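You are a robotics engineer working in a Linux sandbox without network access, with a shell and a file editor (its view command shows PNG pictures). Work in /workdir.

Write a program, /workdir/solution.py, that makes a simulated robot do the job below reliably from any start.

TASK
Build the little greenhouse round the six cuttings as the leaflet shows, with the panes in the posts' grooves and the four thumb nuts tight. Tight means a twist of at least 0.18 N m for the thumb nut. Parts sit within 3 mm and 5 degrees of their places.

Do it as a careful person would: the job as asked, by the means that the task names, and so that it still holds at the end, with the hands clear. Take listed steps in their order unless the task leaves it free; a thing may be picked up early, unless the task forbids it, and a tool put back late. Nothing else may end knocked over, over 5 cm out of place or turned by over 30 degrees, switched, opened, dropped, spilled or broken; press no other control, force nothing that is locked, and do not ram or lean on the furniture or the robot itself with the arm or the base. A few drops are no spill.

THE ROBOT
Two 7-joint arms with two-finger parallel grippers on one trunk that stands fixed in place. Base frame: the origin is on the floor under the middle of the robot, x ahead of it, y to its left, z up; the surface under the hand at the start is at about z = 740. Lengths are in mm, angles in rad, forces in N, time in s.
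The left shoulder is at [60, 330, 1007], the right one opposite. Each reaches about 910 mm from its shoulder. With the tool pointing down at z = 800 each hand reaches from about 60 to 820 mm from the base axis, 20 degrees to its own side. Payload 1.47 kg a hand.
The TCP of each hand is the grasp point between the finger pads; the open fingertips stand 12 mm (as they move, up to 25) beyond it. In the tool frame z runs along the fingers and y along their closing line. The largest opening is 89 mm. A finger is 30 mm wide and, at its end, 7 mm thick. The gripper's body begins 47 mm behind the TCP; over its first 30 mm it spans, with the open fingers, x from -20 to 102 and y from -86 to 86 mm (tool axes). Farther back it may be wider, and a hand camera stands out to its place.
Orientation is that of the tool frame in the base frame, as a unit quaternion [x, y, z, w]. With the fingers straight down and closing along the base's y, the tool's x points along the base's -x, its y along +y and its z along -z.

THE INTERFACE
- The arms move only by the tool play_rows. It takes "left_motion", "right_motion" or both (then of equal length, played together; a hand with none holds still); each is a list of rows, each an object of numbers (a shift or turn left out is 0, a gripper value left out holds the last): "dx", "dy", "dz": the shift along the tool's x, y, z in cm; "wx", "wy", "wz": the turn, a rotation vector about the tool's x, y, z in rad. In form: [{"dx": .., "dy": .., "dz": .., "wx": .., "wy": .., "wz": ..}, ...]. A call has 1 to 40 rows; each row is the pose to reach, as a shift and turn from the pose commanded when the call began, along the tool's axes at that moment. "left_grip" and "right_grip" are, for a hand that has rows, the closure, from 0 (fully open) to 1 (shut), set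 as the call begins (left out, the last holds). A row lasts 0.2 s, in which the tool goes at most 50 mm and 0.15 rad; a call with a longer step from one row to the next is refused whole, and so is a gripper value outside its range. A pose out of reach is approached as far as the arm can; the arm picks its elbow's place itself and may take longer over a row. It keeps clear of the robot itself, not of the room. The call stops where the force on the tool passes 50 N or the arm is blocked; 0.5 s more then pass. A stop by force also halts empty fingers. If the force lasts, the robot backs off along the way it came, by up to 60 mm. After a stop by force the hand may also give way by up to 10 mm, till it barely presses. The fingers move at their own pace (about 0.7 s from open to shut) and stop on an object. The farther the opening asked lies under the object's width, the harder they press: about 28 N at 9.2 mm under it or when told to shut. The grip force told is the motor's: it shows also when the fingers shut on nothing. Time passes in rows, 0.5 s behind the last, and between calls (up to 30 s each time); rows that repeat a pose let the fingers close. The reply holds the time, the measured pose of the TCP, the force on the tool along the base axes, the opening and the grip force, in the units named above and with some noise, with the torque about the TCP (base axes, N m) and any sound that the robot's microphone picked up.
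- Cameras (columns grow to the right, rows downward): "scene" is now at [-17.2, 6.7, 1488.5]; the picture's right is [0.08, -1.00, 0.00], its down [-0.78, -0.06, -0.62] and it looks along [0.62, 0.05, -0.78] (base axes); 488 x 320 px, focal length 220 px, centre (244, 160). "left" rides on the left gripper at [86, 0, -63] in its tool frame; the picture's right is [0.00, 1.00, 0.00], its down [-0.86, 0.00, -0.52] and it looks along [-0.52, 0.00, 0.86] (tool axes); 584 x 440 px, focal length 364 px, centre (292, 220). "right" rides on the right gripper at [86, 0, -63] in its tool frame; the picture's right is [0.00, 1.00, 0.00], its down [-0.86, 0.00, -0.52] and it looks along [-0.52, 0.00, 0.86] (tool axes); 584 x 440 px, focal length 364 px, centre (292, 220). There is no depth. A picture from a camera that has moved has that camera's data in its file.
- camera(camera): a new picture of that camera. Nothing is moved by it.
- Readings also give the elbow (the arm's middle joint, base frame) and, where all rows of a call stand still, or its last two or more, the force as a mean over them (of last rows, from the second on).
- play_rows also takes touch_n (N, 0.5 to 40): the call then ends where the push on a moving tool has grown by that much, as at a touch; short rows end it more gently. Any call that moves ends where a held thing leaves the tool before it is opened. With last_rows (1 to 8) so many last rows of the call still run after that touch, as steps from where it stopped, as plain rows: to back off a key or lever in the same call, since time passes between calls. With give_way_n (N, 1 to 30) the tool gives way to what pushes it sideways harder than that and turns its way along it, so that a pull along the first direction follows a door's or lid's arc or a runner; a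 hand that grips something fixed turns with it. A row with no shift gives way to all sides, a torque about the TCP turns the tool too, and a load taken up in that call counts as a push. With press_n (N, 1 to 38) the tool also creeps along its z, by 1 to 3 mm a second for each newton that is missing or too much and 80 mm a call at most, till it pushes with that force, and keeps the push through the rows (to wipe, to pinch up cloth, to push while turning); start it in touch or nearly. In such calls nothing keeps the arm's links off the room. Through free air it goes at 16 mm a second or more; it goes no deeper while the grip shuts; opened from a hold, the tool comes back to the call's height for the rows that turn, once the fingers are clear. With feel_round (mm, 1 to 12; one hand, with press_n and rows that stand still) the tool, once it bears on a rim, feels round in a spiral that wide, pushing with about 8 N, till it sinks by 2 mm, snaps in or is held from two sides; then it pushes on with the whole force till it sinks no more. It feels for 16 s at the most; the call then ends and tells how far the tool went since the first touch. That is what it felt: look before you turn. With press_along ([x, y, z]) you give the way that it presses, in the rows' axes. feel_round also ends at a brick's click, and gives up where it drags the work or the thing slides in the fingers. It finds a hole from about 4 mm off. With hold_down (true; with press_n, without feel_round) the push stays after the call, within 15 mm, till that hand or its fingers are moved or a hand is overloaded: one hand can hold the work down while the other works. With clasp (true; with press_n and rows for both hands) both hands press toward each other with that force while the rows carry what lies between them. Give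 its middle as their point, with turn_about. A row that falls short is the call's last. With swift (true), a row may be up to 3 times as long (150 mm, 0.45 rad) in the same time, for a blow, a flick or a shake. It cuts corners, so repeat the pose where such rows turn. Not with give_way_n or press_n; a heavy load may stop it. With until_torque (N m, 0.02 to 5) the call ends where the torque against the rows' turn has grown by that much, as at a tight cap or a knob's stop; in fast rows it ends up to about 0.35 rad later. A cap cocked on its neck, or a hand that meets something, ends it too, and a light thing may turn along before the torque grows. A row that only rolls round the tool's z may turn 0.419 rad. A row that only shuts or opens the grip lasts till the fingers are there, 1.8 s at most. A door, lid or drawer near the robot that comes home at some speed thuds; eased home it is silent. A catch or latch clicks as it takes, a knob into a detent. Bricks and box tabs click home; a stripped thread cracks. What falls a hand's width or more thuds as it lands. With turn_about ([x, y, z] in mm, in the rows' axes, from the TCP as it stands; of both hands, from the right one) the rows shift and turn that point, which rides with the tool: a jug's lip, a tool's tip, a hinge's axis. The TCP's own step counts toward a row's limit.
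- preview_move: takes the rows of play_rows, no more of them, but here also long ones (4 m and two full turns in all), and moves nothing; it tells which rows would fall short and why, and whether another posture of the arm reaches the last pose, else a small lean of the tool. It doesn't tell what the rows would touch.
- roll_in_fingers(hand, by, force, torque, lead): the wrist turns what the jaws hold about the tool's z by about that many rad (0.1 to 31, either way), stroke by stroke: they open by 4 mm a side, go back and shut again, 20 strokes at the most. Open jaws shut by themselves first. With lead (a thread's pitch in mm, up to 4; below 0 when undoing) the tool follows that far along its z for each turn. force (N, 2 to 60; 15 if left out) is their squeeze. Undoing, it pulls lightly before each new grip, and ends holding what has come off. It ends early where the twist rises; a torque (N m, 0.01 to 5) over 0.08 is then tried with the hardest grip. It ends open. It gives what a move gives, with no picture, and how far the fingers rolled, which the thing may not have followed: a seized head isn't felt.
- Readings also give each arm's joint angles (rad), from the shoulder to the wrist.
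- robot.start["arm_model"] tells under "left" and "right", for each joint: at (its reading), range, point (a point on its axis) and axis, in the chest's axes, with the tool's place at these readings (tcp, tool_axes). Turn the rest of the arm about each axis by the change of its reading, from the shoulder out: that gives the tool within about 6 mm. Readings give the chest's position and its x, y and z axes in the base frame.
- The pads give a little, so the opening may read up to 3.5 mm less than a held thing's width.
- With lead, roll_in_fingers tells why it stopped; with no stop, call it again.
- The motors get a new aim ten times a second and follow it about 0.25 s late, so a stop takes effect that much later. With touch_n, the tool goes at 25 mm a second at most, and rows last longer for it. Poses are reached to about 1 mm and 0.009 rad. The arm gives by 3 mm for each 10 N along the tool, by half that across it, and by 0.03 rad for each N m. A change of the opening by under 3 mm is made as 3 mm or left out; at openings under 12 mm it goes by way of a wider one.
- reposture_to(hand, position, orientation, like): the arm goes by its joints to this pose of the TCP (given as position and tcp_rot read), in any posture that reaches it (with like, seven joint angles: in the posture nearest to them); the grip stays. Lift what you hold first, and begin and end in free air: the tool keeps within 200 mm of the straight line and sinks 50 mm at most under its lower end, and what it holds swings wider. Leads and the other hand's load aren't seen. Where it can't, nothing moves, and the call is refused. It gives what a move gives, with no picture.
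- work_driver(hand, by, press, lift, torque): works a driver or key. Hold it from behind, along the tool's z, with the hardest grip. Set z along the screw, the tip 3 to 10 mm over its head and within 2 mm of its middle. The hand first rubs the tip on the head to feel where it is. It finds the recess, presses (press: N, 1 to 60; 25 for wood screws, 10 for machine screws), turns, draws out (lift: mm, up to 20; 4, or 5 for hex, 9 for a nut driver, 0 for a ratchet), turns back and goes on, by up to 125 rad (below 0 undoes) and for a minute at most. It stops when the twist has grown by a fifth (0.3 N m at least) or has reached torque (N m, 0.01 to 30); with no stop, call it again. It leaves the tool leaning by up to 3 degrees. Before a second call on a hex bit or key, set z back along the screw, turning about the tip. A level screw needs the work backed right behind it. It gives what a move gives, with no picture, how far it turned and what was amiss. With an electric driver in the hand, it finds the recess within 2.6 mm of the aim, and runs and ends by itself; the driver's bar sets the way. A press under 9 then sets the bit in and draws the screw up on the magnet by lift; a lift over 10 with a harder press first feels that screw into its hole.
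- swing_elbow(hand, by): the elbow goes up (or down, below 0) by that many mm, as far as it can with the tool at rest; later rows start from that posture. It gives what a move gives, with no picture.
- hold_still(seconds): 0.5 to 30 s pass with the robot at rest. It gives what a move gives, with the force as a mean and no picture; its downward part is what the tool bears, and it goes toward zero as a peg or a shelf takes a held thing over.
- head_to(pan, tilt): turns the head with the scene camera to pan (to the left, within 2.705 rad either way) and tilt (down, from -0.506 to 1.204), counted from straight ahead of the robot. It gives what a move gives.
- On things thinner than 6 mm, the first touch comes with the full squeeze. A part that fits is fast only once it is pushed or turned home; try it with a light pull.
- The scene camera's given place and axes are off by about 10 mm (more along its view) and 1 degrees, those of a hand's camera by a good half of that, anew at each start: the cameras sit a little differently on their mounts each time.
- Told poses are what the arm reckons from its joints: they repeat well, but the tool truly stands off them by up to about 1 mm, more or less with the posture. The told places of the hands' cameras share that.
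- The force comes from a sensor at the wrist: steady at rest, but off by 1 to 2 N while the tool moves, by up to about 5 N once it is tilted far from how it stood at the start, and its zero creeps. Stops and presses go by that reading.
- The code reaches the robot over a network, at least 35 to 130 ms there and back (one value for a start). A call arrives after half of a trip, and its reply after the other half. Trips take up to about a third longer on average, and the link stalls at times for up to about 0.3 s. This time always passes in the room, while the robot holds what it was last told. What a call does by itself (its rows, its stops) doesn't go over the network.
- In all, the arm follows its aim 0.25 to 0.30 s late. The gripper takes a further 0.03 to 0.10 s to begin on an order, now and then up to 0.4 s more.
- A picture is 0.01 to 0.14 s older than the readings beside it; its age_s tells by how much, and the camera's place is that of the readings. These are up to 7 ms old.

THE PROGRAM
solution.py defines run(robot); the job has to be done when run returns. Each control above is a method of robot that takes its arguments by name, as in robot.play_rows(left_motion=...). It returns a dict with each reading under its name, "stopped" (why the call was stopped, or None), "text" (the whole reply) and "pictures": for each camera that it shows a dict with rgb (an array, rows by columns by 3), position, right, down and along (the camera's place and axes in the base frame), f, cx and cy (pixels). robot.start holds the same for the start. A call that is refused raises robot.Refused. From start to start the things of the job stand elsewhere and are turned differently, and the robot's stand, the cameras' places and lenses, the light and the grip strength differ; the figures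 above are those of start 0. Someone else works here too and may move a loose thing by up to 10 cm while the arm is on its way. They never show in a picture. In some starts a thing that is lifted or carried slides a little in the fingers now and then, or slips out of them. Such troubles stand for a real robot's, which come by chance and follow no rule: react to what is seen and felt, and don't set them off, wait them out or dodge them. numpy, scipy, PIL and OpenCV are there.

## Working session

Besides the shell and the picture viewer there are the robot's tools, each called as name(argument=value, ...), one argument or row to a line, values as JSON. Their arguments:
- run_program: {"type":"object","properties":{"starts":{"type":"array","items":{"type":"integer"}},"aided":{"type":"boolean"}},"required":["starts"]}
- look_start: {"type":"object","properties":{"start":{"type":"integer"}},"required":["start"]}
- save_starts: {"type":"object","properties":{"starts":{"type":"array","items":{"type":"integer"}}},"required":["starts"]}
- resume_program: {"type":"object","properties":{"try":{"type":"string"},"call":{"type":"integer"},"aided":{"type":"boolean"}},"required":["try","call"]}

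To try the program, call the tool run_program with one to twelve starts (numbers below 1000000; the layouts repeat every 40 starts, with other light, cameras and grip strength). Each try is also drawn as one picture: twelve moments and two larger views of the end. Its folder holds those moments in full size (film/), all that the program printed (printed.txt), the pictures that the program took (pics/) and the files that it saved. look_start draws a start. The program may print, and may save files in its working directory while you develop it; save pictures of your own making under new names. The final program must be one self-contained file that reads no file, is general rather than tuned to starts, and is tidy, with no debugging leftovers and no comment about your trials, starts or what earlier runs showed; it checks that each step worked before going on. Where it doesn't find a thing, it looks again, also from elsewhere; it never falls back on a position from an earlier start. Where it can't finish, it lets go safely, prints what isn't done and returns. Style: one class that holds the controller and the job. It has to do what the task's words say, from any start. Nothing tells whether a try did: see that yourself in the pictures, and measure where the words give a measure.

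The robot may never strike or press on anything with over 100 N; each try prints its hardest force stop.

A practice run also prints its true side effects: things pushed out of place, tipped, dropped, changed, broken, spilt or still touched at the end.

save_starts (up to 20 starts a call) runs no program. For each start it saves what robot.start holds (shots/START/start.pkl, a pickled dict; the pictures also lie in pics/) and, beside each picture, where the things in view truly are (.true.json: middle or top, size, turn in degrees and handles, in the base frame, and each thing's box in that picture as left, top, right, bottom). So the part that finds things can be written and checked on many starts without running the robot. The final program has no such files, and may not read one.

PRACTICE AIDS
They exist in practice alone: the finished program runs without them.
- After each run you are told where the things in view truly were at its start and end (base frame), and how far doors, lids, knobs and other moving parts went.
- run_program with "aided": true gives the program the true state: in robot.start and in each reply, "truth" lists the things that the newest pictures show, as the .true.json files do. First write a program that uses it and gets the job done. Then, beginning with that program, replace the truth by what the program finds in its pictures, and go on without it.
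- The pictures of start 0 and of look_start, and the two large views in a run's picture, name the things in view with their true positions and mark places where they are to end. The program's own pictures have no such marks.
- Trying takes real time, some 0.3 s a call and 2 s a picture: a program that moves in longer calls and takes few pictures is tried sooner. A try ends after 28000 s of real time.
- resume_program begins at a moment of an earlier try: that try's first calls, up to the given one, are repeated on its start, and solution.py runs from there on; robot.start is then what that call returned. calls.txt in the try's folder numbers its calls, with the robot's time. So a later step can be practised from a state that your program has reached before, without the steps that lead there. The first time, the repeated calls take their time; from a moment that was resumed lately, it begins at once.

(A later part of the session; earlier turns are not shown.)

View /workdir/v/a.png

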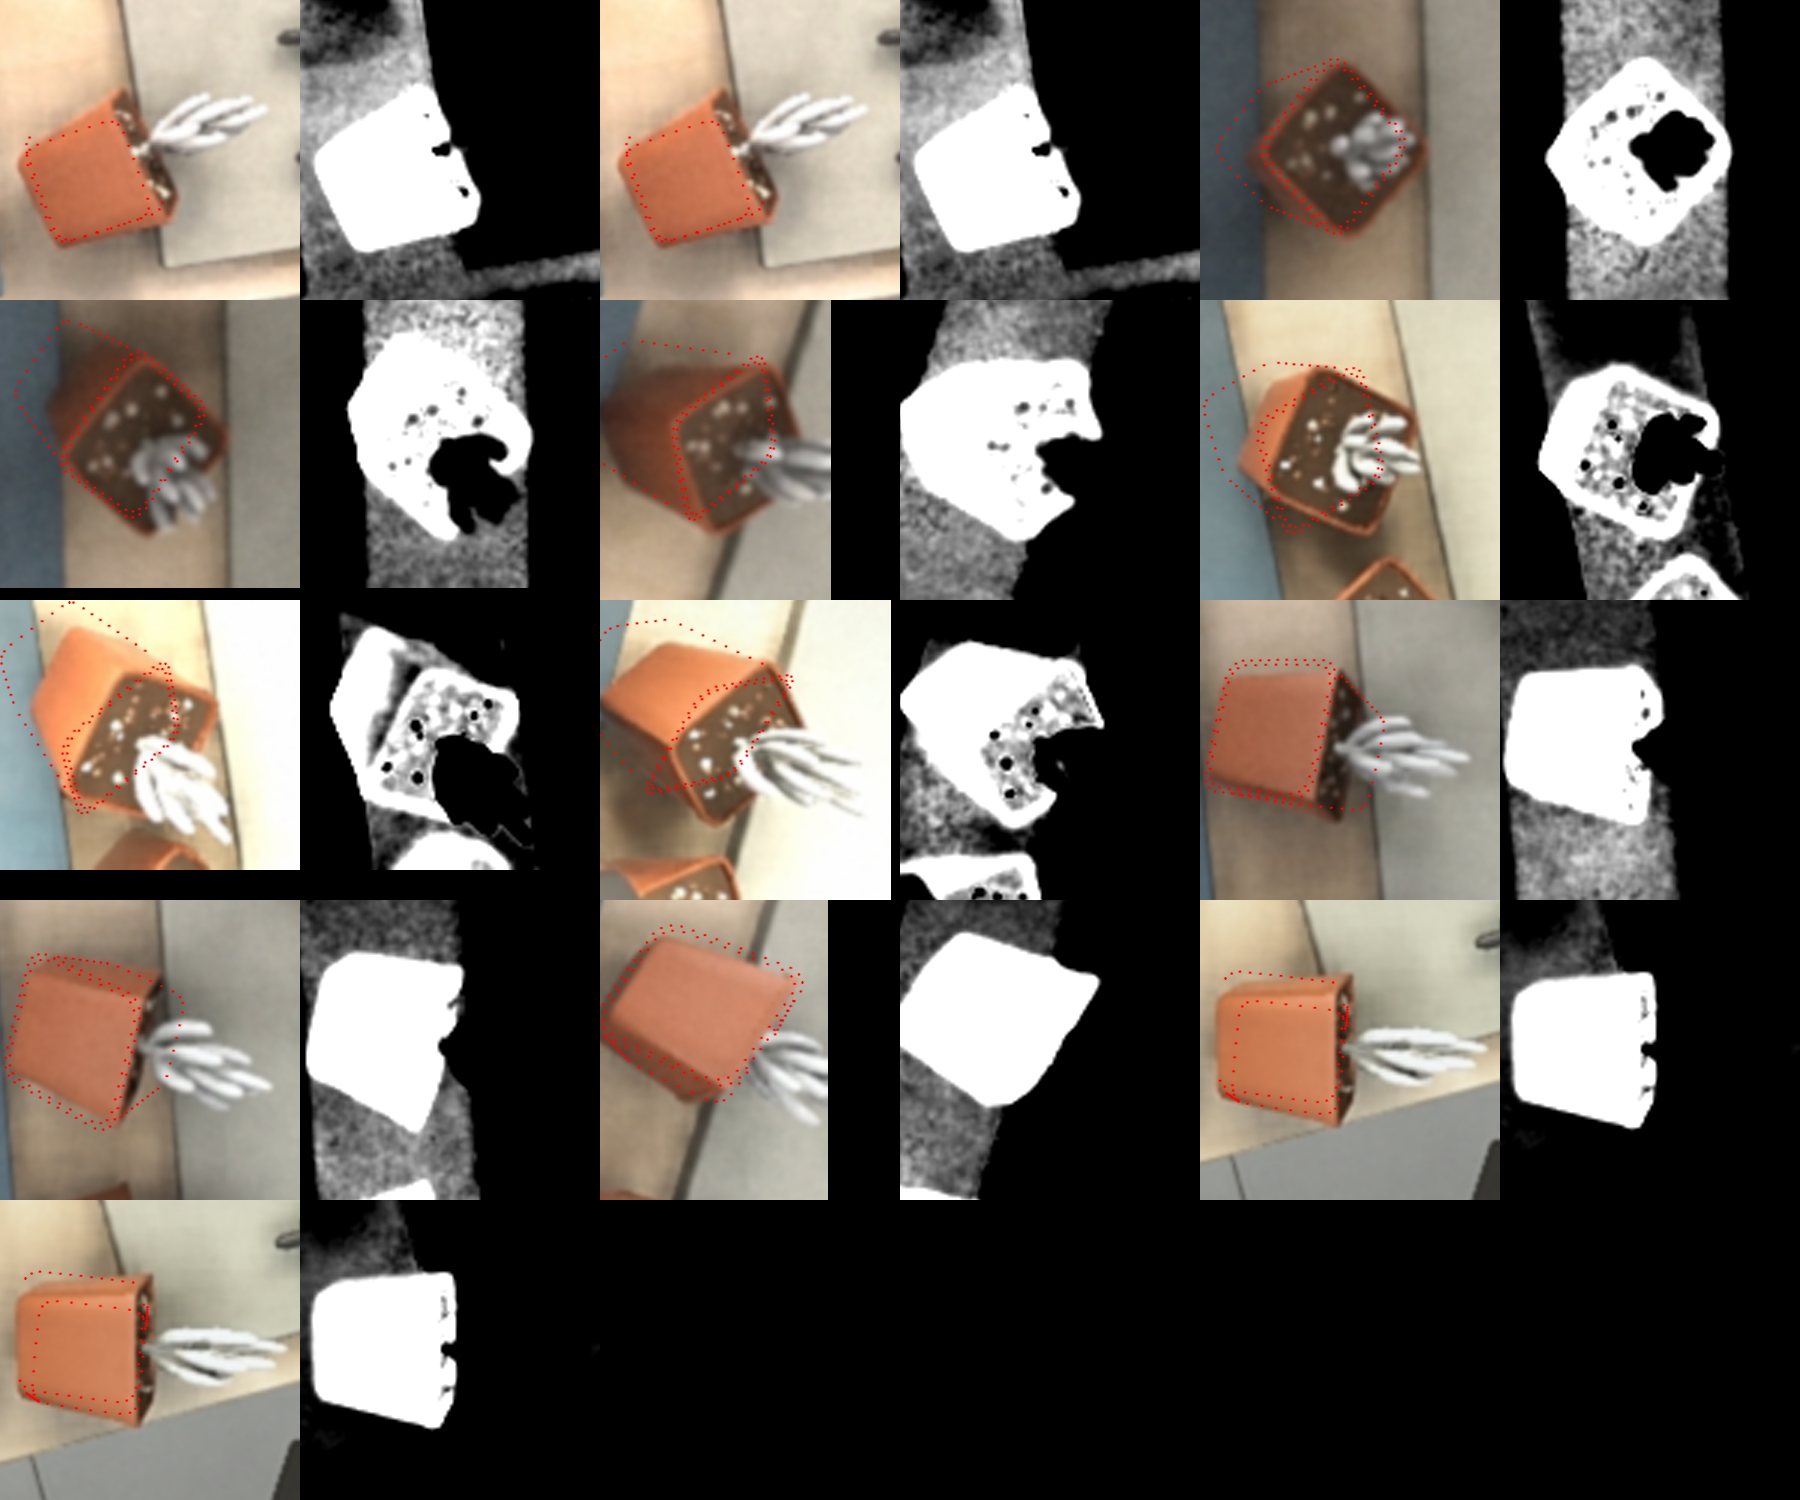

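```bash
cd /workdir; ls; ls src; wc -l src/*; cat build.sh
```

```text
__pycache__
build.sh
col.py
devlib.py
gh.py
lay.py
m1.py
m2.py
m3.py
m4.py
meas.py
mont.py
off.py
pics
runs
shots
solution.py
src
start0
summ.py
t1.py
t2.py
t3.py
t4.py
t5.py
t6.py
t7.py
t8.py
v
x.pkl
a_geo.py
b_parts.py
c_sight.py
e_job.py
  206 src/a_geo.py
  126 src/b_parts.py
  308 src/c_sight.py
  128 src/e_job.py
  768 total
#!/bin/bash
cd /workdir; cat src/[a-z]_*.py > gh.py
```

```bash
cd /workdir; cat src/a_geo.py src/b_parts.py
```

```text
"""Builds the little greenhouse round the six cuttings, in the leaflet's order.

Poses are 4x4 matrices in the robot's base frame; lengths are in mm and angles in degrees.
Every part has its origin in the middle of its underside, with z up.
"""
import itertools
from types import SimpleNamespace

import cv2
import numpy as np
from numpy.linalg import inv, norm
from scipy.optimize import least_squares
from scipy.spatial.transform import Rotation


# ---------------------------------------------------------------- poses

def at(x=0.0, y=0.0, z=0.0):
    T = np.eye(4)
    T[:3, 3] = x, y, z
    return T


def step(shift, turn):
    """The pose of a shift and a rotation vector in rad."""
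    T = at(*shift)
    T[:3, :3] = cv2.Rodrigues(np.array(turn, float))[0]
    return T


def rot(axis, angle):
    return step((0, 0, 0), np.radians(angle) * np.eye(3)['xyz'.index(axis)])


def turn_of(T):
    return Rotation.from_matrix(T[:3, :3]).as_rotvec()


def carry(T, points):
    return np.asarray(points, float) @ T[:3, :3].T + T[:3, 3]


def unit(v):
    return v / np.maximum(norm(v, axis=-1, keepdims=True), 1e-9)


def dot(a, b):
    return (a * b).sum(-1)


def bearing(v):
    return np.degrees(np.arctan2(v[1], v[0]))


def wrap(angle, period=360.0):
    return (angle + period / 2) % period - period / 2


def tilt_of(T):
    return np.degrees(np.arccos(np.clip(T[2, 2], -1, 1)))


def apart(A, B):
    return norm(A[:3, 3] - B[:3, 3])


def swing_twist(T):
    """Splits an orientation into a level rotation vector (rad) that follows a turn about z."""
    z = T[:3, 2]
    swing = unit(np.array([-z[1], z[0], 0.0])) * np.radians(tilt_of(T))
    return swing, bearing((step((0, 0, 0), -swing) @ T)[:, 0])


def levelled(T, z):
    """The upright pose at height z that is nearest to T."""
    return at(T[0, 3], T[1, 3], z) @ rot('z', swing_twist(T)[1])


# ---------------------------------------------------------------- solids, as sets of boxes

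def solid(*spans):
    """Boxes from (x0, x1, y0, y1, z0, z1); each has the rows middle, three axes, half sizes."""
    spans = np.array(spans, float).reshape(-1, 3, 2)
    boxes = np.tile(np.eye(5, 3, -1), (len(spans), 1, 1))
    boxes[:, 0] = spans.mean(2)
    boxes[:, 4] = abs(spans[..., 1] - spans[..., 0]) / 2
    return boxes


def block(hx, hy, z0, z1, x=0.0, y=0.0):
    return x - hx, x + hx, y - hy, y + hy, z0, z1


def moved(T, boxes):
    """The boxes carried by one pose, or by each of a stack of poses."""
    T = np.reshape(T, (-1, 4, 4))
    out = np.tile(boxes, (len(T), 1, 1, 1))
    out[:, :, :4] = np.einsum('nij,mkj->nmki', T[:, :3, :3], boxes[:, :4])
    out[:, :, 0] += T[:, None, :3, 3]
    return out.reshape(-1, 5, 3)


def joined(*solids):
    return np.concatenate([solid(), *solids])


def extents(boxes):
    return np.einsum('nki,nk->ni', abs(boxes[:, 1:4]), boxes[:, 4])


def gap(first, second, enough=30.0):
    """The least distance between two solids, up to enough; below 0 where they overlap."""
    spare = abs(first[:, None, 0] - second[:, 0]) - extents(first)[:, None] - extents(second)
    i, j = np.nonzero(spare.max(2) < enough)
    if not len(i):
        return enough
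    a, b = first[i], second[j]
    crossed = np.cross(a[:, 1:4, None], b[:, None, 1:4]).reshape(-1, 9, 3)
    axes = unit(np.concatenate([a[:, 1:4], b[:, 1:4], crossed], 1))
    spread = sum(dot(abs(axes @ s[:, 1:4].transpose(0, 2, 1)), s[:, None, 4]) for s in (a, b))
    between = abs(dot(axes, (a[:, 0] - b[:, 0])[:, None])) - spread
    return min(enough, np.where(norm(axes, axis=2) > 0.5, between, -np.inf).max(1).min())


def hidden(eye, points, boxes, swell):
    """Which points lie behind the swollen boxes as seen from the eye."""
    start = np.einsum('mki,mi->mk', boxes[:, 1:4], eye - boxes[:, 0])
    way = np.einsum('mki,ni->nmk', boxes[:, 1:4], points - eye) + 1e-9
    half = np.maximum(boxes[:, 4] + swell, 0.1)
    a, b = (-half - start) / way, (half - start) / way
    enter, leave = np.minimum(a, b).max(2), np.maximum(a, b).min(2)
    return ((enter < leave) & (enter < 1) & (leave > 0)).any(1)


# ---------------------------------------------------------------- the robot

SIDES = {'left': 1, 'right': -1}
SHOULDERS = {hand: np.array([60.0, 330.0 * side, 1007.0]) for hand, side in SIDES.items()}
UPPER_ARM, FOREARM, FOREARM_KINK = 297.7, 351.2, np.radians(12.75)
WRIST_OFFSET, WRIST_TO_TCP = 76.0, 247.0
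OPEN = 88.7
DOWN = np.diag([1.0, -1.0, -1.0, 1.0])       # fingers down, with the hand's camera on the far side
LENS = at(86.2, 0, -63.3) @ rot('y', -31.15) @ rot('z', 90)       # a hand's camera in the tool's frame
NADIR = rot('z', -90) @ DOWN                 # a camera that looks down, with the far side on top


def fingertip(opening):
    """How far the fingers end beyond the TCP."""
    return np.interp(opening, [0, 13, 27, 45, 67, OPEN], [24.5, 25.3, 25.0, 23.6, 19.7, 12.3])


def fingers(opening):
    tip, y = fingertip(opening), opening / 2
    parts = ((7, tip - 15, tip), (12.5, tip - 42, tip - 15), (28, -47, tip - 42))
    return solid(*[(-15, 15, side * y, side * (y + thick), z0, z1)
                   for side in (1, -1) for thick, z0, z1 in parts])


def gripper(opening):
    return joined(fingers(opening), solid(
        block(16, 58 + 28 * opening / OPEN, -115, -47), block(27, 52, -80, -47),
        block(37, 52, -150, -80), block(50, 54, -290, -150),
        (-60, -30, -20, 20, -120, -80), (73, 105, -17, 17, -90, -48), (30, 90, -12, 12, -150, -85)))


def arm_state(hand, poses):
    """Spare reach, wrist bend, wrist roll and wrist place of an arm with its elbow up."""
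    poses = np.reshape(poses, (-1, 4, 4))
    z = poses[:, :3, 2]
    flange = poses[:, :3, 3] - WRIST_TO_TCP * z - SHOULDERS[hand]
    outward = unit(flange - dot(flange, z)[:, None] * z)
    spare = UPPER_ARM + FOREARM - norm(flange - WRIST_OFFSET * outward, axis=1)
    for _ in range(3):
        wrist = flange - WRIST_OFFSET * outward
        span, line = norm(wrist, axis=1, keepdims=True), unit(wrist)
        up = unit([0, 0, 1] - line[:, 2:] * line)
        cosine = (FOREARM ** 2 + span ** 2 - UPPER_ARM ** 2) / (2 * FOREARM * span)
        dip = np.arccos(np.clip(cosine, -1, 1)) + FOREARM_KINK
        forearm = line * np.cos(dip) - up * np.sin(dip)
        outward = unit(forearm - dot(forearm, z)[:, None] * z)
    bend = np.degrees(np.arccos(dot(forearm, z))) * np.sign(dot(outward, flange))
    roll = np.degrees(np.arctan2(dot(np.cross(poses[:, :3, 0], outward), z), dot(poses[:, :3, 0], outward)))
    return spare, bend, roll, wrist + SHOULDERS[hand]


def reaches(hand, poses, spare=6.0):
    """Whether the arm takes all these poses without nearing a joint's limit."""
    left, bend, roll, _ = arm_state(hand, poses)
    return bool(((left > spare) & (left < 380) & (bend > 20) & (bend < 160) & (abs(roll) < 145)).all())


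def glide(hand, A, B, stride=45.0, turn=7.5, roll=None):
    """Poses from A to B: straight, and turning the way round that keeps the wrist in its range."""
    swings, headings = [], []
    for T, near in ((A, roll), (B, None)):
        swing, heading = swing_twist(T @ DOWN)
        near = arm_state(hand, T)[2][0] if near is None else near
        near += bearing(T[:3, 3] - SHOULDERS[hand])
        swings.append(swing)
        headings.append(near + wrap(heading - near))
    angle = np.hypot(np.degrees(norm(swings[1] - swings[0])), headings[1] - headings[0])
    count = max(1, int(np.ceil(max(apart(A, B) / stride, angle / turn))))
    return np.array([step(A[:3, 3] * (1 - t) + B[:3, 3] * t, swings[0] * (1 - t) + swings[1] * t)
                     @ rot('z', headings[0] * (1 - t) + headings[1] * t) @ DOWN
                     for t in np.arange(1, count + 1) / count])


# ---------------------------------------------------------------- the parts

BOARD_Z, TABLE_Z = 749.0, 733.0
UP = np.array([0.0, 0.0, 1.0])
CORNERS = [(75, 103), (75, -103), (-75, 103), (-75, -103)]
POCKETS = [(x, y) for x in (31, -31) for y in (0, 58, -58)]
BASE_TOP, SEAT, ROD_TIP = 22.0, 16.0, 138.0


def edge(a, b, face, other, radius=0.0, spacing=4.0):
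    """Samples of a straight edge: point, direction, its two faces' normals, radius if round, and a mark."""
    a, b = np.array(a, float), np.array(b, float)
    count = max(1, round(norm(b - a) / spacing))
    t = (np.arange(count)[:, None] + 0.5) / count
    return np.c_[a + (b - a) * t, np.tile([*unit(b - a), *face, *other, radius, 0], (count, 1))]


def vivid(*edges):
    """Marks edges whose part is brighter or redder than what lies beside it."""
    return np.c_[np.vstack(edges)[:, :13], np.ones(sum(map(len, edges)))]


def outline(corners, z, face=UP, spacing=4.0, flare=0.0):
    """The edges round a level face; corners run anticlockwise round a solid, clockwise round a hole."""
    rows = []
    for (xa, ya), (xb, yb) in zip(corners, np.roll(corners, -1, 0)):
        wall = unit(np.array([yb - ya, xa - xb, 0.0])) - flare * UP
        rows.append(edge((xa, ya, z), (xb, yb, z), face, wall, spacing=spacing))
    return np.vstack(rows)


def oblong(hx, hy, x=0.0, y=0.0):
    return np.array([(-hx, -hy), (hx, -hy), (hx, hy), (-hx, hy)]) + (x, y)


def ring(radius, count, x=0.0, y=0.0):
    """A polygon whose sides touch the circle."""
    angle = np.arange(count) * 2 * np.pi / count
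    return np.c_[np.cos(angle), np.sin(angle)] * radius / np.cos(np.pi / count) + (x, y)


def flanks(a, b, radius, spacing, face=(0, 0, 0), other=(0, 0, 0)):
    """Both outlines of a round bar from a to b."""
    return np.vstack([edge(a, b, face, other, side * radius, spacing) for side in (1, -1)])


def uprights(hx, hy, z0, z1, spacing):
    return np.vstack([edge((sx * hx, sy * hy, z0), (sx * hx, sy * hy, z1), (sx, 0, 0), (0, sy, 0), spacing=spacing)
                      for sx in (1, -1) for sy in (1, -1)])


def base_edges():
    rows = [outline(oblong(96, 124), BASE_TOP, spacing=5)]
    rows += [outline(oblong(20.4, 20.4, x, y)[::-1], BASE_TOP, spacing=8) for x, y in POCKETS]
    for x, y in CORNERS:
        rows.append(outline(oblong(12.7, 12.7, x, y)[::-1], BASE_TOP, spacing=8))
        rows.append(flanks((x, y, BASE_TOP + 10), (x, y, ROD_TIP - 2), 3.0, 8))
    return np.vstack(rows)


def post_edges():
    top = [(-12, -12), (12, -12), (12, -2.4), (6.5, -2.4), (6.5, 2.4), (12, 2.4), (12, 12),
           (2.4, 12), (2.4, 6.5), (-2.4, 6.5), (-2.4, 12), (-12, 12)]
    rows = [vivid(outline(top, 100, spacing=2.5), outline(ring(3.75, 10)[::-1], 100)),
            outline(oblong(12, 12), 0, -UP), uprights(12, 12, 2, 98, 8)]
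    for lip in (2.4, -2.4):
        rows.append(edge((12, lip, 2), (12, lip, 98), (1, 0, 0), (1, 0, 0), spacing=12))
        rows.append(edge((lip, 12, 2), (lip, 12, 98), (0, 1, 0), (0, 1, 0), spacing=12))
    return np.vstack(rows)


def pot_edges():
    rim = np.outer(1j ** np.arange(4), [22.85, 22.6 + 18.5j, 20.6 + 20.6j, 18.5 + 22.6j]).ravel()
    rim = np.c_[rim.real, rim.imag]
    rows = [outline(rim, 42), outline(0.93 * rim[::-1], 42), outline(0.75 * rim, 0, -UP, flare=0.12)]
    for x, y in itertools.product((1, -1), repeat=2):
        rows.append(flanks((11.8 * x, 11.8 * y, 3), (15.5 * x, 15.5 * y, 36), 6, 4, (x, 0, -0.12), (0, y, -0.12)))
    return vivid(*rows)


def pane_edges(half):
    return vivid(outline(oblong(half - 1.5, 1.5), 94, spacing=6), uprights(half, 1.5, 4, 90, 6))


def roof_edges():
    rows = [outline(oblong(90, 118), 10, spacing=6), outline(oblong(34, 8), 32, spacing=5)]
    rows += [outline(oblong(60, 38.2, 0, y)[::-1], 10, spacing=7) for y in (49, -49)]
    rows += [outline(ring(4.1, 10, x, y)[::-1], 10) for x, y in CORNERS]
    return np.vstack(rows)


def nut_edges():
    return np.vstack([outline(ring(13.2, 24), 13), vivid(outline(ring(3.1, 10)[::-1], 13)),
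                      outline(ring(13.2, 24), 3, -UP), flanks((0, 0, 3), (0, 0, 13), 13.2, 3.5)])


def finger_edges():
    """The outlines of the open fingers, in the tool's frame."""
    rows = []
    for side in (1, -1):
        pad, back = side * OPEN / 2, side * (OPEN / 2 + 7.7)
        rows += [edge((-10, pad, 10.7), (11, pad, 10.7), (0, -side, 0), UP, spacing=2),
                 edge((-14.4, pad, 7), (-14.4, pad, -7), (0, -side, 0), (-1, 0, 0), spacing=1.5),
                 edge((15, back, -3), (15, back, 9), (1, 0, 0), (0, side, 0), spacing=1.5),
                 edge((15, pad + 3 * side, 10.7), (15, pad + 6 * side, 10.7), (1, 0, 0), UP, spacing=0.75)]
    return np.vstack(rows)


def kind(name, count, top, edges, boxes, turns):
    """A sort of part: how many there are, its top face's height, its edges and solid, and its like turns."""
    return SimpleNamespace(name=name, count=count, top=top, edges=edges, solid=solid(*boxes), turns=turns)


BASE = kind('base', 1, BASE_TOP, base_edges(),
            [block(96, 124, 0, BASE_TOP)] + [block(3, 3, BASE_TOP, ROD_TIP, x, y) for x, y in CORNERS], (0, 180))
POT = kind('cutting', 6, 42, pot_edges(),
           [block(19.5, 19.5, 0, 20), block(22.8, 22.8, 20, 42), block(13, 13, 42, 84)], (0, 90, 180, 270))
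POST = kind('post', 4, 100, post_edges(), [block(12, 12, 0, 100)], (0,))
SHORT_PANE = kind('short pane', 2, 94, pane_edges(67.5), [block(67.5, 1.5, 0, 94)], (0, 180))
LONG_PANE = kind('long pane', 2, 94, pane_edges(95.5), [block(95.5, 1.5, 0, 94)], (0, 180))
ROOF = kind('roof', 1, 10, roof_edges(), [block(90, 118, 0, 10), block(34, 8, 10, 32)], (0, 180))
NUT = kind('nut', 4, 13, nut_edges(), [block(12.5, 12.5, 0, 13)], tuple(range(0, 360, 30)))
PANES = (SHORT_PANE, LONG_PANE)
FINGER_EDGES = finger_edges()
```

```bash
cd /workdir; cat src/c_sight.py
```

```text
# ---------------------------------------------------------------- pictures

def make_view(picture, mount, fingers_seen):
    """A picture with its camera's pose, its gradients and the fingers that stand in it."""
    told = at(*picture['position'])
    axes = np.array([picture['right'], picture['down'], picture['along']]).T
    told[:3, :3] = Rotation.from_matrix(axes).as_matrix()
    image = cv2.GaussianBlur(np.asarray(picture['rgb'], np.float32), (0, 0), 0.7)
    return SimpleNamespace(image=image, told=told, pose=told @ mount, f=float(picture['f']), fingers=fingers_seen,
                           centre=np.array([picture['cx'], picture['cy']]) - 0.5, slopes=slopes(image))


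def slopes(image):
    return [cv2.Sobel(image, cv2.CV_32F, dx, 1 - dx, scale=0.125) for dx in (1, 0)]


def project(view, points):
    """Pixels and depths of points."""
    q = (points - view.pose[:3, 3]) @ view.pose[:3, :3]
    depth = np.maximum(q[..., 2], 1.0)
    return q[..., :2] / depth[..., None] * view.f + view.centre, depth


def in_frame(view, pixels, border=3):
    return ((pixels > border) & (pixels < np.array(view.image.shape[1::-1]) - 1 - border)).all(-1)


def sample(image, pixels):
    pixels = np.asarray(pixels, np.float32)
    return cv2.remap(image, pixels[..., 0], pixels[..., 1], cv2.INTER_LINEAR)


def facing(eye, edges, T):
    """Edge samples as seen from the eye: places, directions, ways out of the part, and which show."""
    sight = unit(carry(inv(T), eye) - edges[:, :3])
    along, face, other, radius = edges[:, 3:6], edges[:, 6:9], edges[:, 9:12], edges[:, 12:13]
    flank = unit(np.cross(along, sight)) * radius
    shown = np.where(radius[:, 0] == 0, np.maximum(dot(face, sight), dot(other, sight)) > 0.03,
                     np.minimum(dot(face, flank), dot(other, flank)) >= 0)
    out = np.where(radius == 0, np.cross(along, face) * np.sign(dot(np.cross(along, face), other))[:, None], flank)
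    out = np.where((radius == 0) & (dot(face, sight)[:, None] < 0), face, out)
    turn = T[:3, :3].T
    return carry(T, edges[:, :3] + flank), along @ turn, out @ turn, shown & (abs(dot(along, sight)) < 0.99)


def find_edges(view, edges, T, blockers, reach):
    """For the edge samples in sight: where the picture has edges within reach px across them."""
    eye = view.pose[:3, 3]
    points, along, out, shown = facing(eye, edges, T)
    pixels, depth = project(view, points)
    shown &= in_frame(view, pixels) & (depth > 25)
    shown[shown] = ~hidden(eye, points[shown], joined(blockers, view.fingers), 1.2)
    if not shown.any():
        return None
    points, pixels = points[shown], pixels[shown]
    along, out = (unit(project(view, points + 0.1 * way[shown])[0] - pixels) for way in (along, out))
    across = along[:, ::-1] * (-1, 1)
    across[dot(across, out) < 0] *= -1
    offsets = np.arange(-reach - 0.5, reach + 0.6, 0.5)
    grid = pixels[:, None] + across[:, None] * offsets[:, None]
    gx, gy = (sum(sample(g, grid + k * along[:, None]) for k in (-1, 0, 1)) / 3 for g in view.slopes)
    rise, drift = (gx * way[:, None, :1] + gy * way[:, None, 1:] for way in (across, along))
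    steep = norm(rise, axis=2)
    fits = (edges[shown, 13:] == 0) | (rise.sum(2) < 0) | (rise[..., 0] < rise[..., 1] - 0.1 * steep)
    fits &= (steep > 2.0) & (steep > 1.5 * norm(drift, axis=2))
    a, b, c = steep[:, :-2], steep[:, 1:-1], steep[:, 2:]
    where = offsets[1:-1] + 0.25 * (a - c) / np.minimum(a - 2 * b + c, -1e-6)
    return SimpleNamespace(view=view, local=carry(inv(T), points), across=across, shown=shown,
                           found=dot(pixels, across)[:, None] + where,
                           strength=(fits[:, 1:-1] & (b > a) & (b >= c)) * b / (b + 5.0))


def fit(views, edges, T, slack, blockers, reaches_px=(8, 5, 3, 2), prior=None):
    """The pose near T at which the edges lie on the pictures' edges, and the share of them that do.

    slack is how far the pose may be from the prior, along (mm) and about (degrees) its own axes.
    """
    prior = T if prior is None else prior
    stiffness = np.diag(1 / (np.array(slack) * np.repeat([1, np.pi / 180], 3)) ** 2)
    hits = total = 0
    for reach in reaches_px:
        sights = [s for s in (find_edges(view, edges, T, blockers, reach) for view in views) if s]
        for scale in np.linspace(0.5, 0.25, 4) * reach:
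            off = inv(prior) @ T
            normal, pull = stiffness.copy(), stiffness @ np.r_[off[:3, 3], turn_of(off)]
            hits = total = 0
            for s in sights:
                pixels, depth = project(s.view, carry(T, s.local))
                misses = dot(pixels, s.across)[:, None] - s.found
                weights = s.strength / (1 + (misses / scale) ** 2) ** 2
                best = np.arange(len(misses)), weights.argmax(1)
                miss, weight = misses[best], weights[best]
                rate = np.c_[s.across * s.view.f, -dot(s.across, pixels - s.view.centre)] / depth[:, None]
                rate = rate @ s.view.pose[:3, :3].T @ T[:3, :3]
                rate = np.c_[rate, np.cross(s.local, rate)]
                normal += rate.T @ (rate * weight[:, None])
                pull += rate.T @ (weight * miss)
                hits += (s.strength[best] * (abs(miss) < 1.0)).sum()
                total += len(miss)
            change = -np.linalg.solve(normal, pull)
            T = T @ step(change[:3], change[3:])
    return T, hits / max(total, 20)


def chroma(image):
    """Log ratios of red to green and of green to blue."""
    logs = np.log(image + 8.0)
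    return logs[..., 0] - logs[..., 1], logs[..., 1] - logs[..., 2]


def plan_view(view, image, corner, size, pitch):
    """The image laid on a level plane: row i and column j lie at corner + pitch * (i, j, 0)."""
    camera = np.array([[view.f, 0, view.centre[0]], [0, view.f, view.centre[1]], [0, 0, 1]])
    plane = np.array([[0, pitch, 0], [pitch, 0, 0], corner - view.pose[:3, 3]]).T
    return cv2.warpPerspective(image, camera @ view.pose[:3, :3].T @ plane, (int(size[1]), int(size[0])),
                               flags=cv2.INTER_LINEAR | cv2.WARP_INVERSE_MAP)


def clear_mask(view):
    """1 where the picture isn't covered by the hand's own fingers."""
    mask = np.ones(view.image.shape[:2], np.float32)
    signs = np.array(list(itertools.product((1, -1), repeat=3)))
    for box in view.fingers:
        pixels = project(view, box[0] + (signs * (box[4] + 2)) @ box[1:4])[0]
        cv2.fillConvexPoly(mask, cv2.convexHull(np.clip(pixels, -5000, 5000).astype(np.int32)), 0)
    return mask


def match_top(views, edges, z, low, high, turns, pitch):
    """How well the level edges fit at each place between low and high, and at which turn."""
    size = np.ceil((np.array(high) - low) / pitch)
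    corner = np.array([*low, z])
    field, cover = 0, 0
    for view in views:
        gx, gy = slopes(plan_view(view, view.image, corner, size, pitch))
        seen = cv2.erode(plan_view(view, clear_mask(view), corner, size, pitch), np.ones((5, 5))) > 0.99
        field = field + seen * ((gy + 1j * gx) ** 2).sum(2) / ((gx ** 2 + gy ** 2).sum(2) + 60)
        cover = cover + seen
    field = field / np.maximum(cover, min(len(views), 2))
    field = [cv2.GaussianBlur(part.astype(np.float32), (0, 0), 0.8) for part in (field.real, field.imag)]
    points, along = edges[:, 0] + 1j * edges[:, 1], edges[:, 3] + 1j * edges[:, 4]
    half = int(abs(points).max() / pitch) + 2
    scores = []
    for turn in np.exp(1j * np.radians(turns)):
        kernel = np.zeros((2 * half + 1,) * 2, complex)
        cells = np.round(points * turn / pitch)
        np.add.at(kernel, (cells.real.astype(int) + half, cells.imag.astype(int) + half), -(along * turn) ** 2)
        scores.append(sum(cv2.filter2D(f, -1, k / len(points), borderType=cv2.BORDER_CONSTANT)
                          for f, k in zip(field, (kernel.real, kernel.imag))))
    return np.max(scores, 0), np.array(turns)[np.argmax(scores, 0)]


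def peaks(score, count, radius):
    """The highest cells of a map that lie at least radius cells apart."""
    score = score.astype(np.float32)
    for _ in range(count):
        i, j = np.unravel_index(score.argmax(), score.shape)
        if score[i, j] <= 0:
            return
        yield i, j
        cv2.circle(score, (int(j), int(i)), int(radius), 0, -1)


def top_guesses(views, sort, low, high, turns, pitch, count):
    """Upright poses on the board at which the outline of the part's top face shows best."""
    edges = sort.edges[(sort.edges[:, 2] == sort.top) & (sort.edges[:, 5] == 0)]
    score, turn = match_top(views, edges, BOARD_Z + sort.top, low, high, turns, pitch)
    return [at(low[0] + i * pitch, low[1] + j * pitch, BOARD_Z) @ rot('z', turn[i, j])
            for i, j in peaks(score, count, 20 / pitch)]


def colour_mask(view, sort):
    """How much each pixel looks like the board (for None) or like that sort of part, from 0 to 1."""
    red, yellow = chroma(view.image)
    if sort is POT:
        like = np.minimum(red - 0.13, red - yellow + 0.06)
    elif sort is NUT:
        like = np.minimum(yellow - red - 0.3, yellow - 0.45)
    elif sort is POST:
        like = np.minimum(red + 0.05, 0.12 - np.maximum(red, yellow))
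    else:
        like = np.minimum(-0.02 - red, 0.06 - yellow)
    return np.clip(0.5 + 10 * like, 0, 1)


def colour_map(views, sort, corner, size, pitch):
    """The mean of the colour masks on a level plane, and how many views see each place."""
    total = cover = 0
    for view in views:
        clear = clear_mask(view)
        total = total + plan_view(view, colour_mask(view, sort) * clear, corner, size, pitch)
        cover = cover + plan_view(view, clear, corner, size, pitch)
    return total / np.maximum(cover, 1), cover


def colour_guesses(views, sort, low, high, count):
    """Places on the board or beside it where the part's colour gathers."""
    width = 2 * sort.solid[0, 4, 0]
    corner, pitch = np.array([*low, BOARD_Z + 0.45 * width]), 2.0
    share = colour_map(views, sort, corner, np.ceil((np.array(high) - low) / pitch), pitch)[0]
    score = cv2.GaussianBlur(share, (0, 0), width / 4 / pitch) - 0.2
    return [corner + (i * pitch, j * pitch, 0) for i, j in peaks(score, count, 1.1 * width / pitch)]


def tumble_guesses(views, sort, place, random):
    """Poses near the place, turned any way, in which the part lies within its colour in all views."""
    middle = sort.top / 2 * UP
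    skin = sort.edges[random.choice(len(sort.edges), 48, replace=False), :3] - middle
    skin = np.vstack([0.93 * skin[:36], 0.5 * skin[36:]])
    masks = []
    for view in views:
        like = colour_mask(view, sort) if sort is not NUT else np.maximum(colour_mask(view, NUT), view.image[..., 1] > 250)
        masks.append(cv2.GaussianBlur(np.where(clear_mask(view) > 0, like, 0.7).astype(np.float32), (0, 0), 1.5))
    turns = Rotation.random(3000, random_state=random)
    places = place + random.normal(0, (5, 5, 7), (3000, 3))
    for spread in (3.0, 2.0, 1.2, 0.7, 0.0):
        points = skin @ turns.as_matrix().transpose(0, 2, 1) + places[:, None]
        score = sum(sample(mask, project(view, points)[0]).mean(1) for view, mask in zip(views, masks))
        score -= abs(np.clip(points[..., 2].min(1), TABLE_Z, BOARD_Z + 2) - points[..., 2].min(1)) * 0.03 * len(views)
        axes, order, leaders = turns.apply(UP), np.argsort(-score), []
        while len(order) and len(leaders) < 20:
            leaders.append(order[0])
            order = order[axes[order] @ axes[order[0]] < 0.9]
        again = np.repeat(leaders, 50 if spread else 1)
        turns = Rotation.from_rotvec(random.normal(0, 0.06 * spread, (len(again), 3))) * turns[again]
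        places = places[again] + random.normal(0, spread, (len(again), 3))
    return [step(p, w) @ at(*-middle) for p, w in zip(places[:6], turns[:6].as_rotvec())]


def spot_base(view):
    """The base's rough place in the scene picture: a wooden oblong with the blue board round it."""
    corner, pitch = np.array([300.0, -600.0, BOARD_Z + 12]), 4.0
    warm = sum(chroma(view.image))
    wood, blue = (plan_view(view, mask.astype(np.float32), corner, (175, 300), pitch)
                  for mask in (warm > 0.35, warm < 0.0))
    inner, outer = (62, 48), (82, 68)
    share = np.prod(inner) / np.prod(outer)
    border = (cv2.blur(blue, outer) - share * cv2.blur(blue, inner)) / (1 - share)
    score = cv2.blur(wood, inner) * border
    i, j = np.unravel_index(score.argmax(), score.shape)
    return at(corner[0] + i * pitch, corner[1] + j * pitch, BOARD_Z), score[i, j]


def solve_mount(views, sightings):
    """The camera's offset on its mount, from several sightings of the base and from the open fingers.

    Also gives the base's pose and how well the sightings agree, in mm.
    """
    marks = np.array([(x, y, z) for x, y in CORNERS for z in (BASE_TOP, 80)])
    tips = np.array([(0, OPEN / 2, 8), (0, -OPEN / 2, 8)])
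    in_camera = [carry(inv(view.pose) @ T, marks) for view, T in zip(views, sightings)]
    first = levelled(sightings[0], BOARD_Z)
    slack = np.array([7, 7, 7, 0.012, 0.012, 0.012, 100, 100, 0.7, 0.002, 0.002, 1])

    def misses(x, tips_seen):
        mount, places = step(x[:3], x[3:6]), carry(first @ step(x[6:9], x[9:]), marks)
        rows = [np.ravel(carry(view.told @ mount, q) - places) / 1.5 for view, q in zip(views, in_camera)]
        if tips_seen is not None:
            rows.append(np.ravel(carry(LENS @ mount, tips_seen) - tips) / 0.05)
        return np.concatenate([x / slack] + rows)

    best = least_squares(misses, np.zeros(12), x_scale=slack, loss='soft_l1', args=(None,))
    lens = LENS @ step(best.x[:3], best.x[3:6])
    from_tool = [SimpleNamespace(**{**vars(view), 'pose': lens, 'fingers': solid()}) for view in views]
    T, support = fit(from_tool, FINGER_EDGES, at(), (1, 1, 1, 0.3, 0.3, 0.3), solid(), (8, 6, 3, 2))
    if support > 0.5:
        best = least_squares(misses, best.x, x_scale=slack, args=(carry(inv(lens) @ T, tips),))
    return step(best.x[:3], best.x[3:6]), first @ step(best.x[6:9], best.x[9:]), 1.5 * best.fun[12:].std()


def seeing(views, point, count=5):
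    """The nearest views that have the point in clear sight."""
    def clear(view):
        return in_frame(view, project(view, point)[0], 20) and not hidden(view.pose[:3, 3], point[None], view.fingers, 6)[0]
    return sorted(filter(clear, views), key=lambda view: norm(view.pose[:3, 3] - point))[:count]


def fit_part(views, sort, T, blockers, upright):
    """Fits a part that stands on the board, or one that may lie any way."""
    slack = (6, 6, 0.7, 0.3, 0.3, 10) if upright else (6, 6, 6, 15, 15, 15)
    return fit(seeing(views, carry(T, sort.top / 2 * UP)), sort.edges, T, slack, blockers, (5, 3, 2))


def detect(views, sort, low, high, blockers, random):
    """Poses and support of all that looks like that sort of part between low and high, the best first."""
    found = []
    if sort is POT or sort is NUT:
        for place in colour_guesses(views, sort, low, high, sort.count + 4):
            near = seeing(views, place)
            if near and gap(moved(at(*place), solid(block(2, 2, -2, 2))), blockers) > 0:
                turns = range(0, 90, 6) if sort is POT else [0]
                fits = [fit_part(near, sort, T, blockers, True)
                        for T in top_guesses(near, sort, place[:2] - 45, place[:2] + 45, turns, 1.0, 2)
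                        if norm(T[:2, 3] - place[:2]) < 20]
                best = max([support for _, support in fits] + [0])
                if best < 0.55:
                    fits += [(T, support - 0.04) for T, support in (
                        fit_part(near, sort, T, blockers, False) for T in tumble_guesses(near, sort, place, random))]
                found.append(max(fits, key=lambda f: f[1]))
    else:
        turns, pitch = (range(0, 90, 8), 1.0) if sort is POST else (range(0, 180, 2), 2.0)
        for T in top_guesses(views, sort, low, high, turns, pitch, sort.count + 6):
            fits = [fit_part(views, sort, T @ rot('z', turn), blockers, True)
                    for turn in (range(0, 360, 90) if sort is POST else [0])]
            found.append(max(fits, key=lambda f: f[1]))
    return sorted(found, key=lambda f: -f[1])
```

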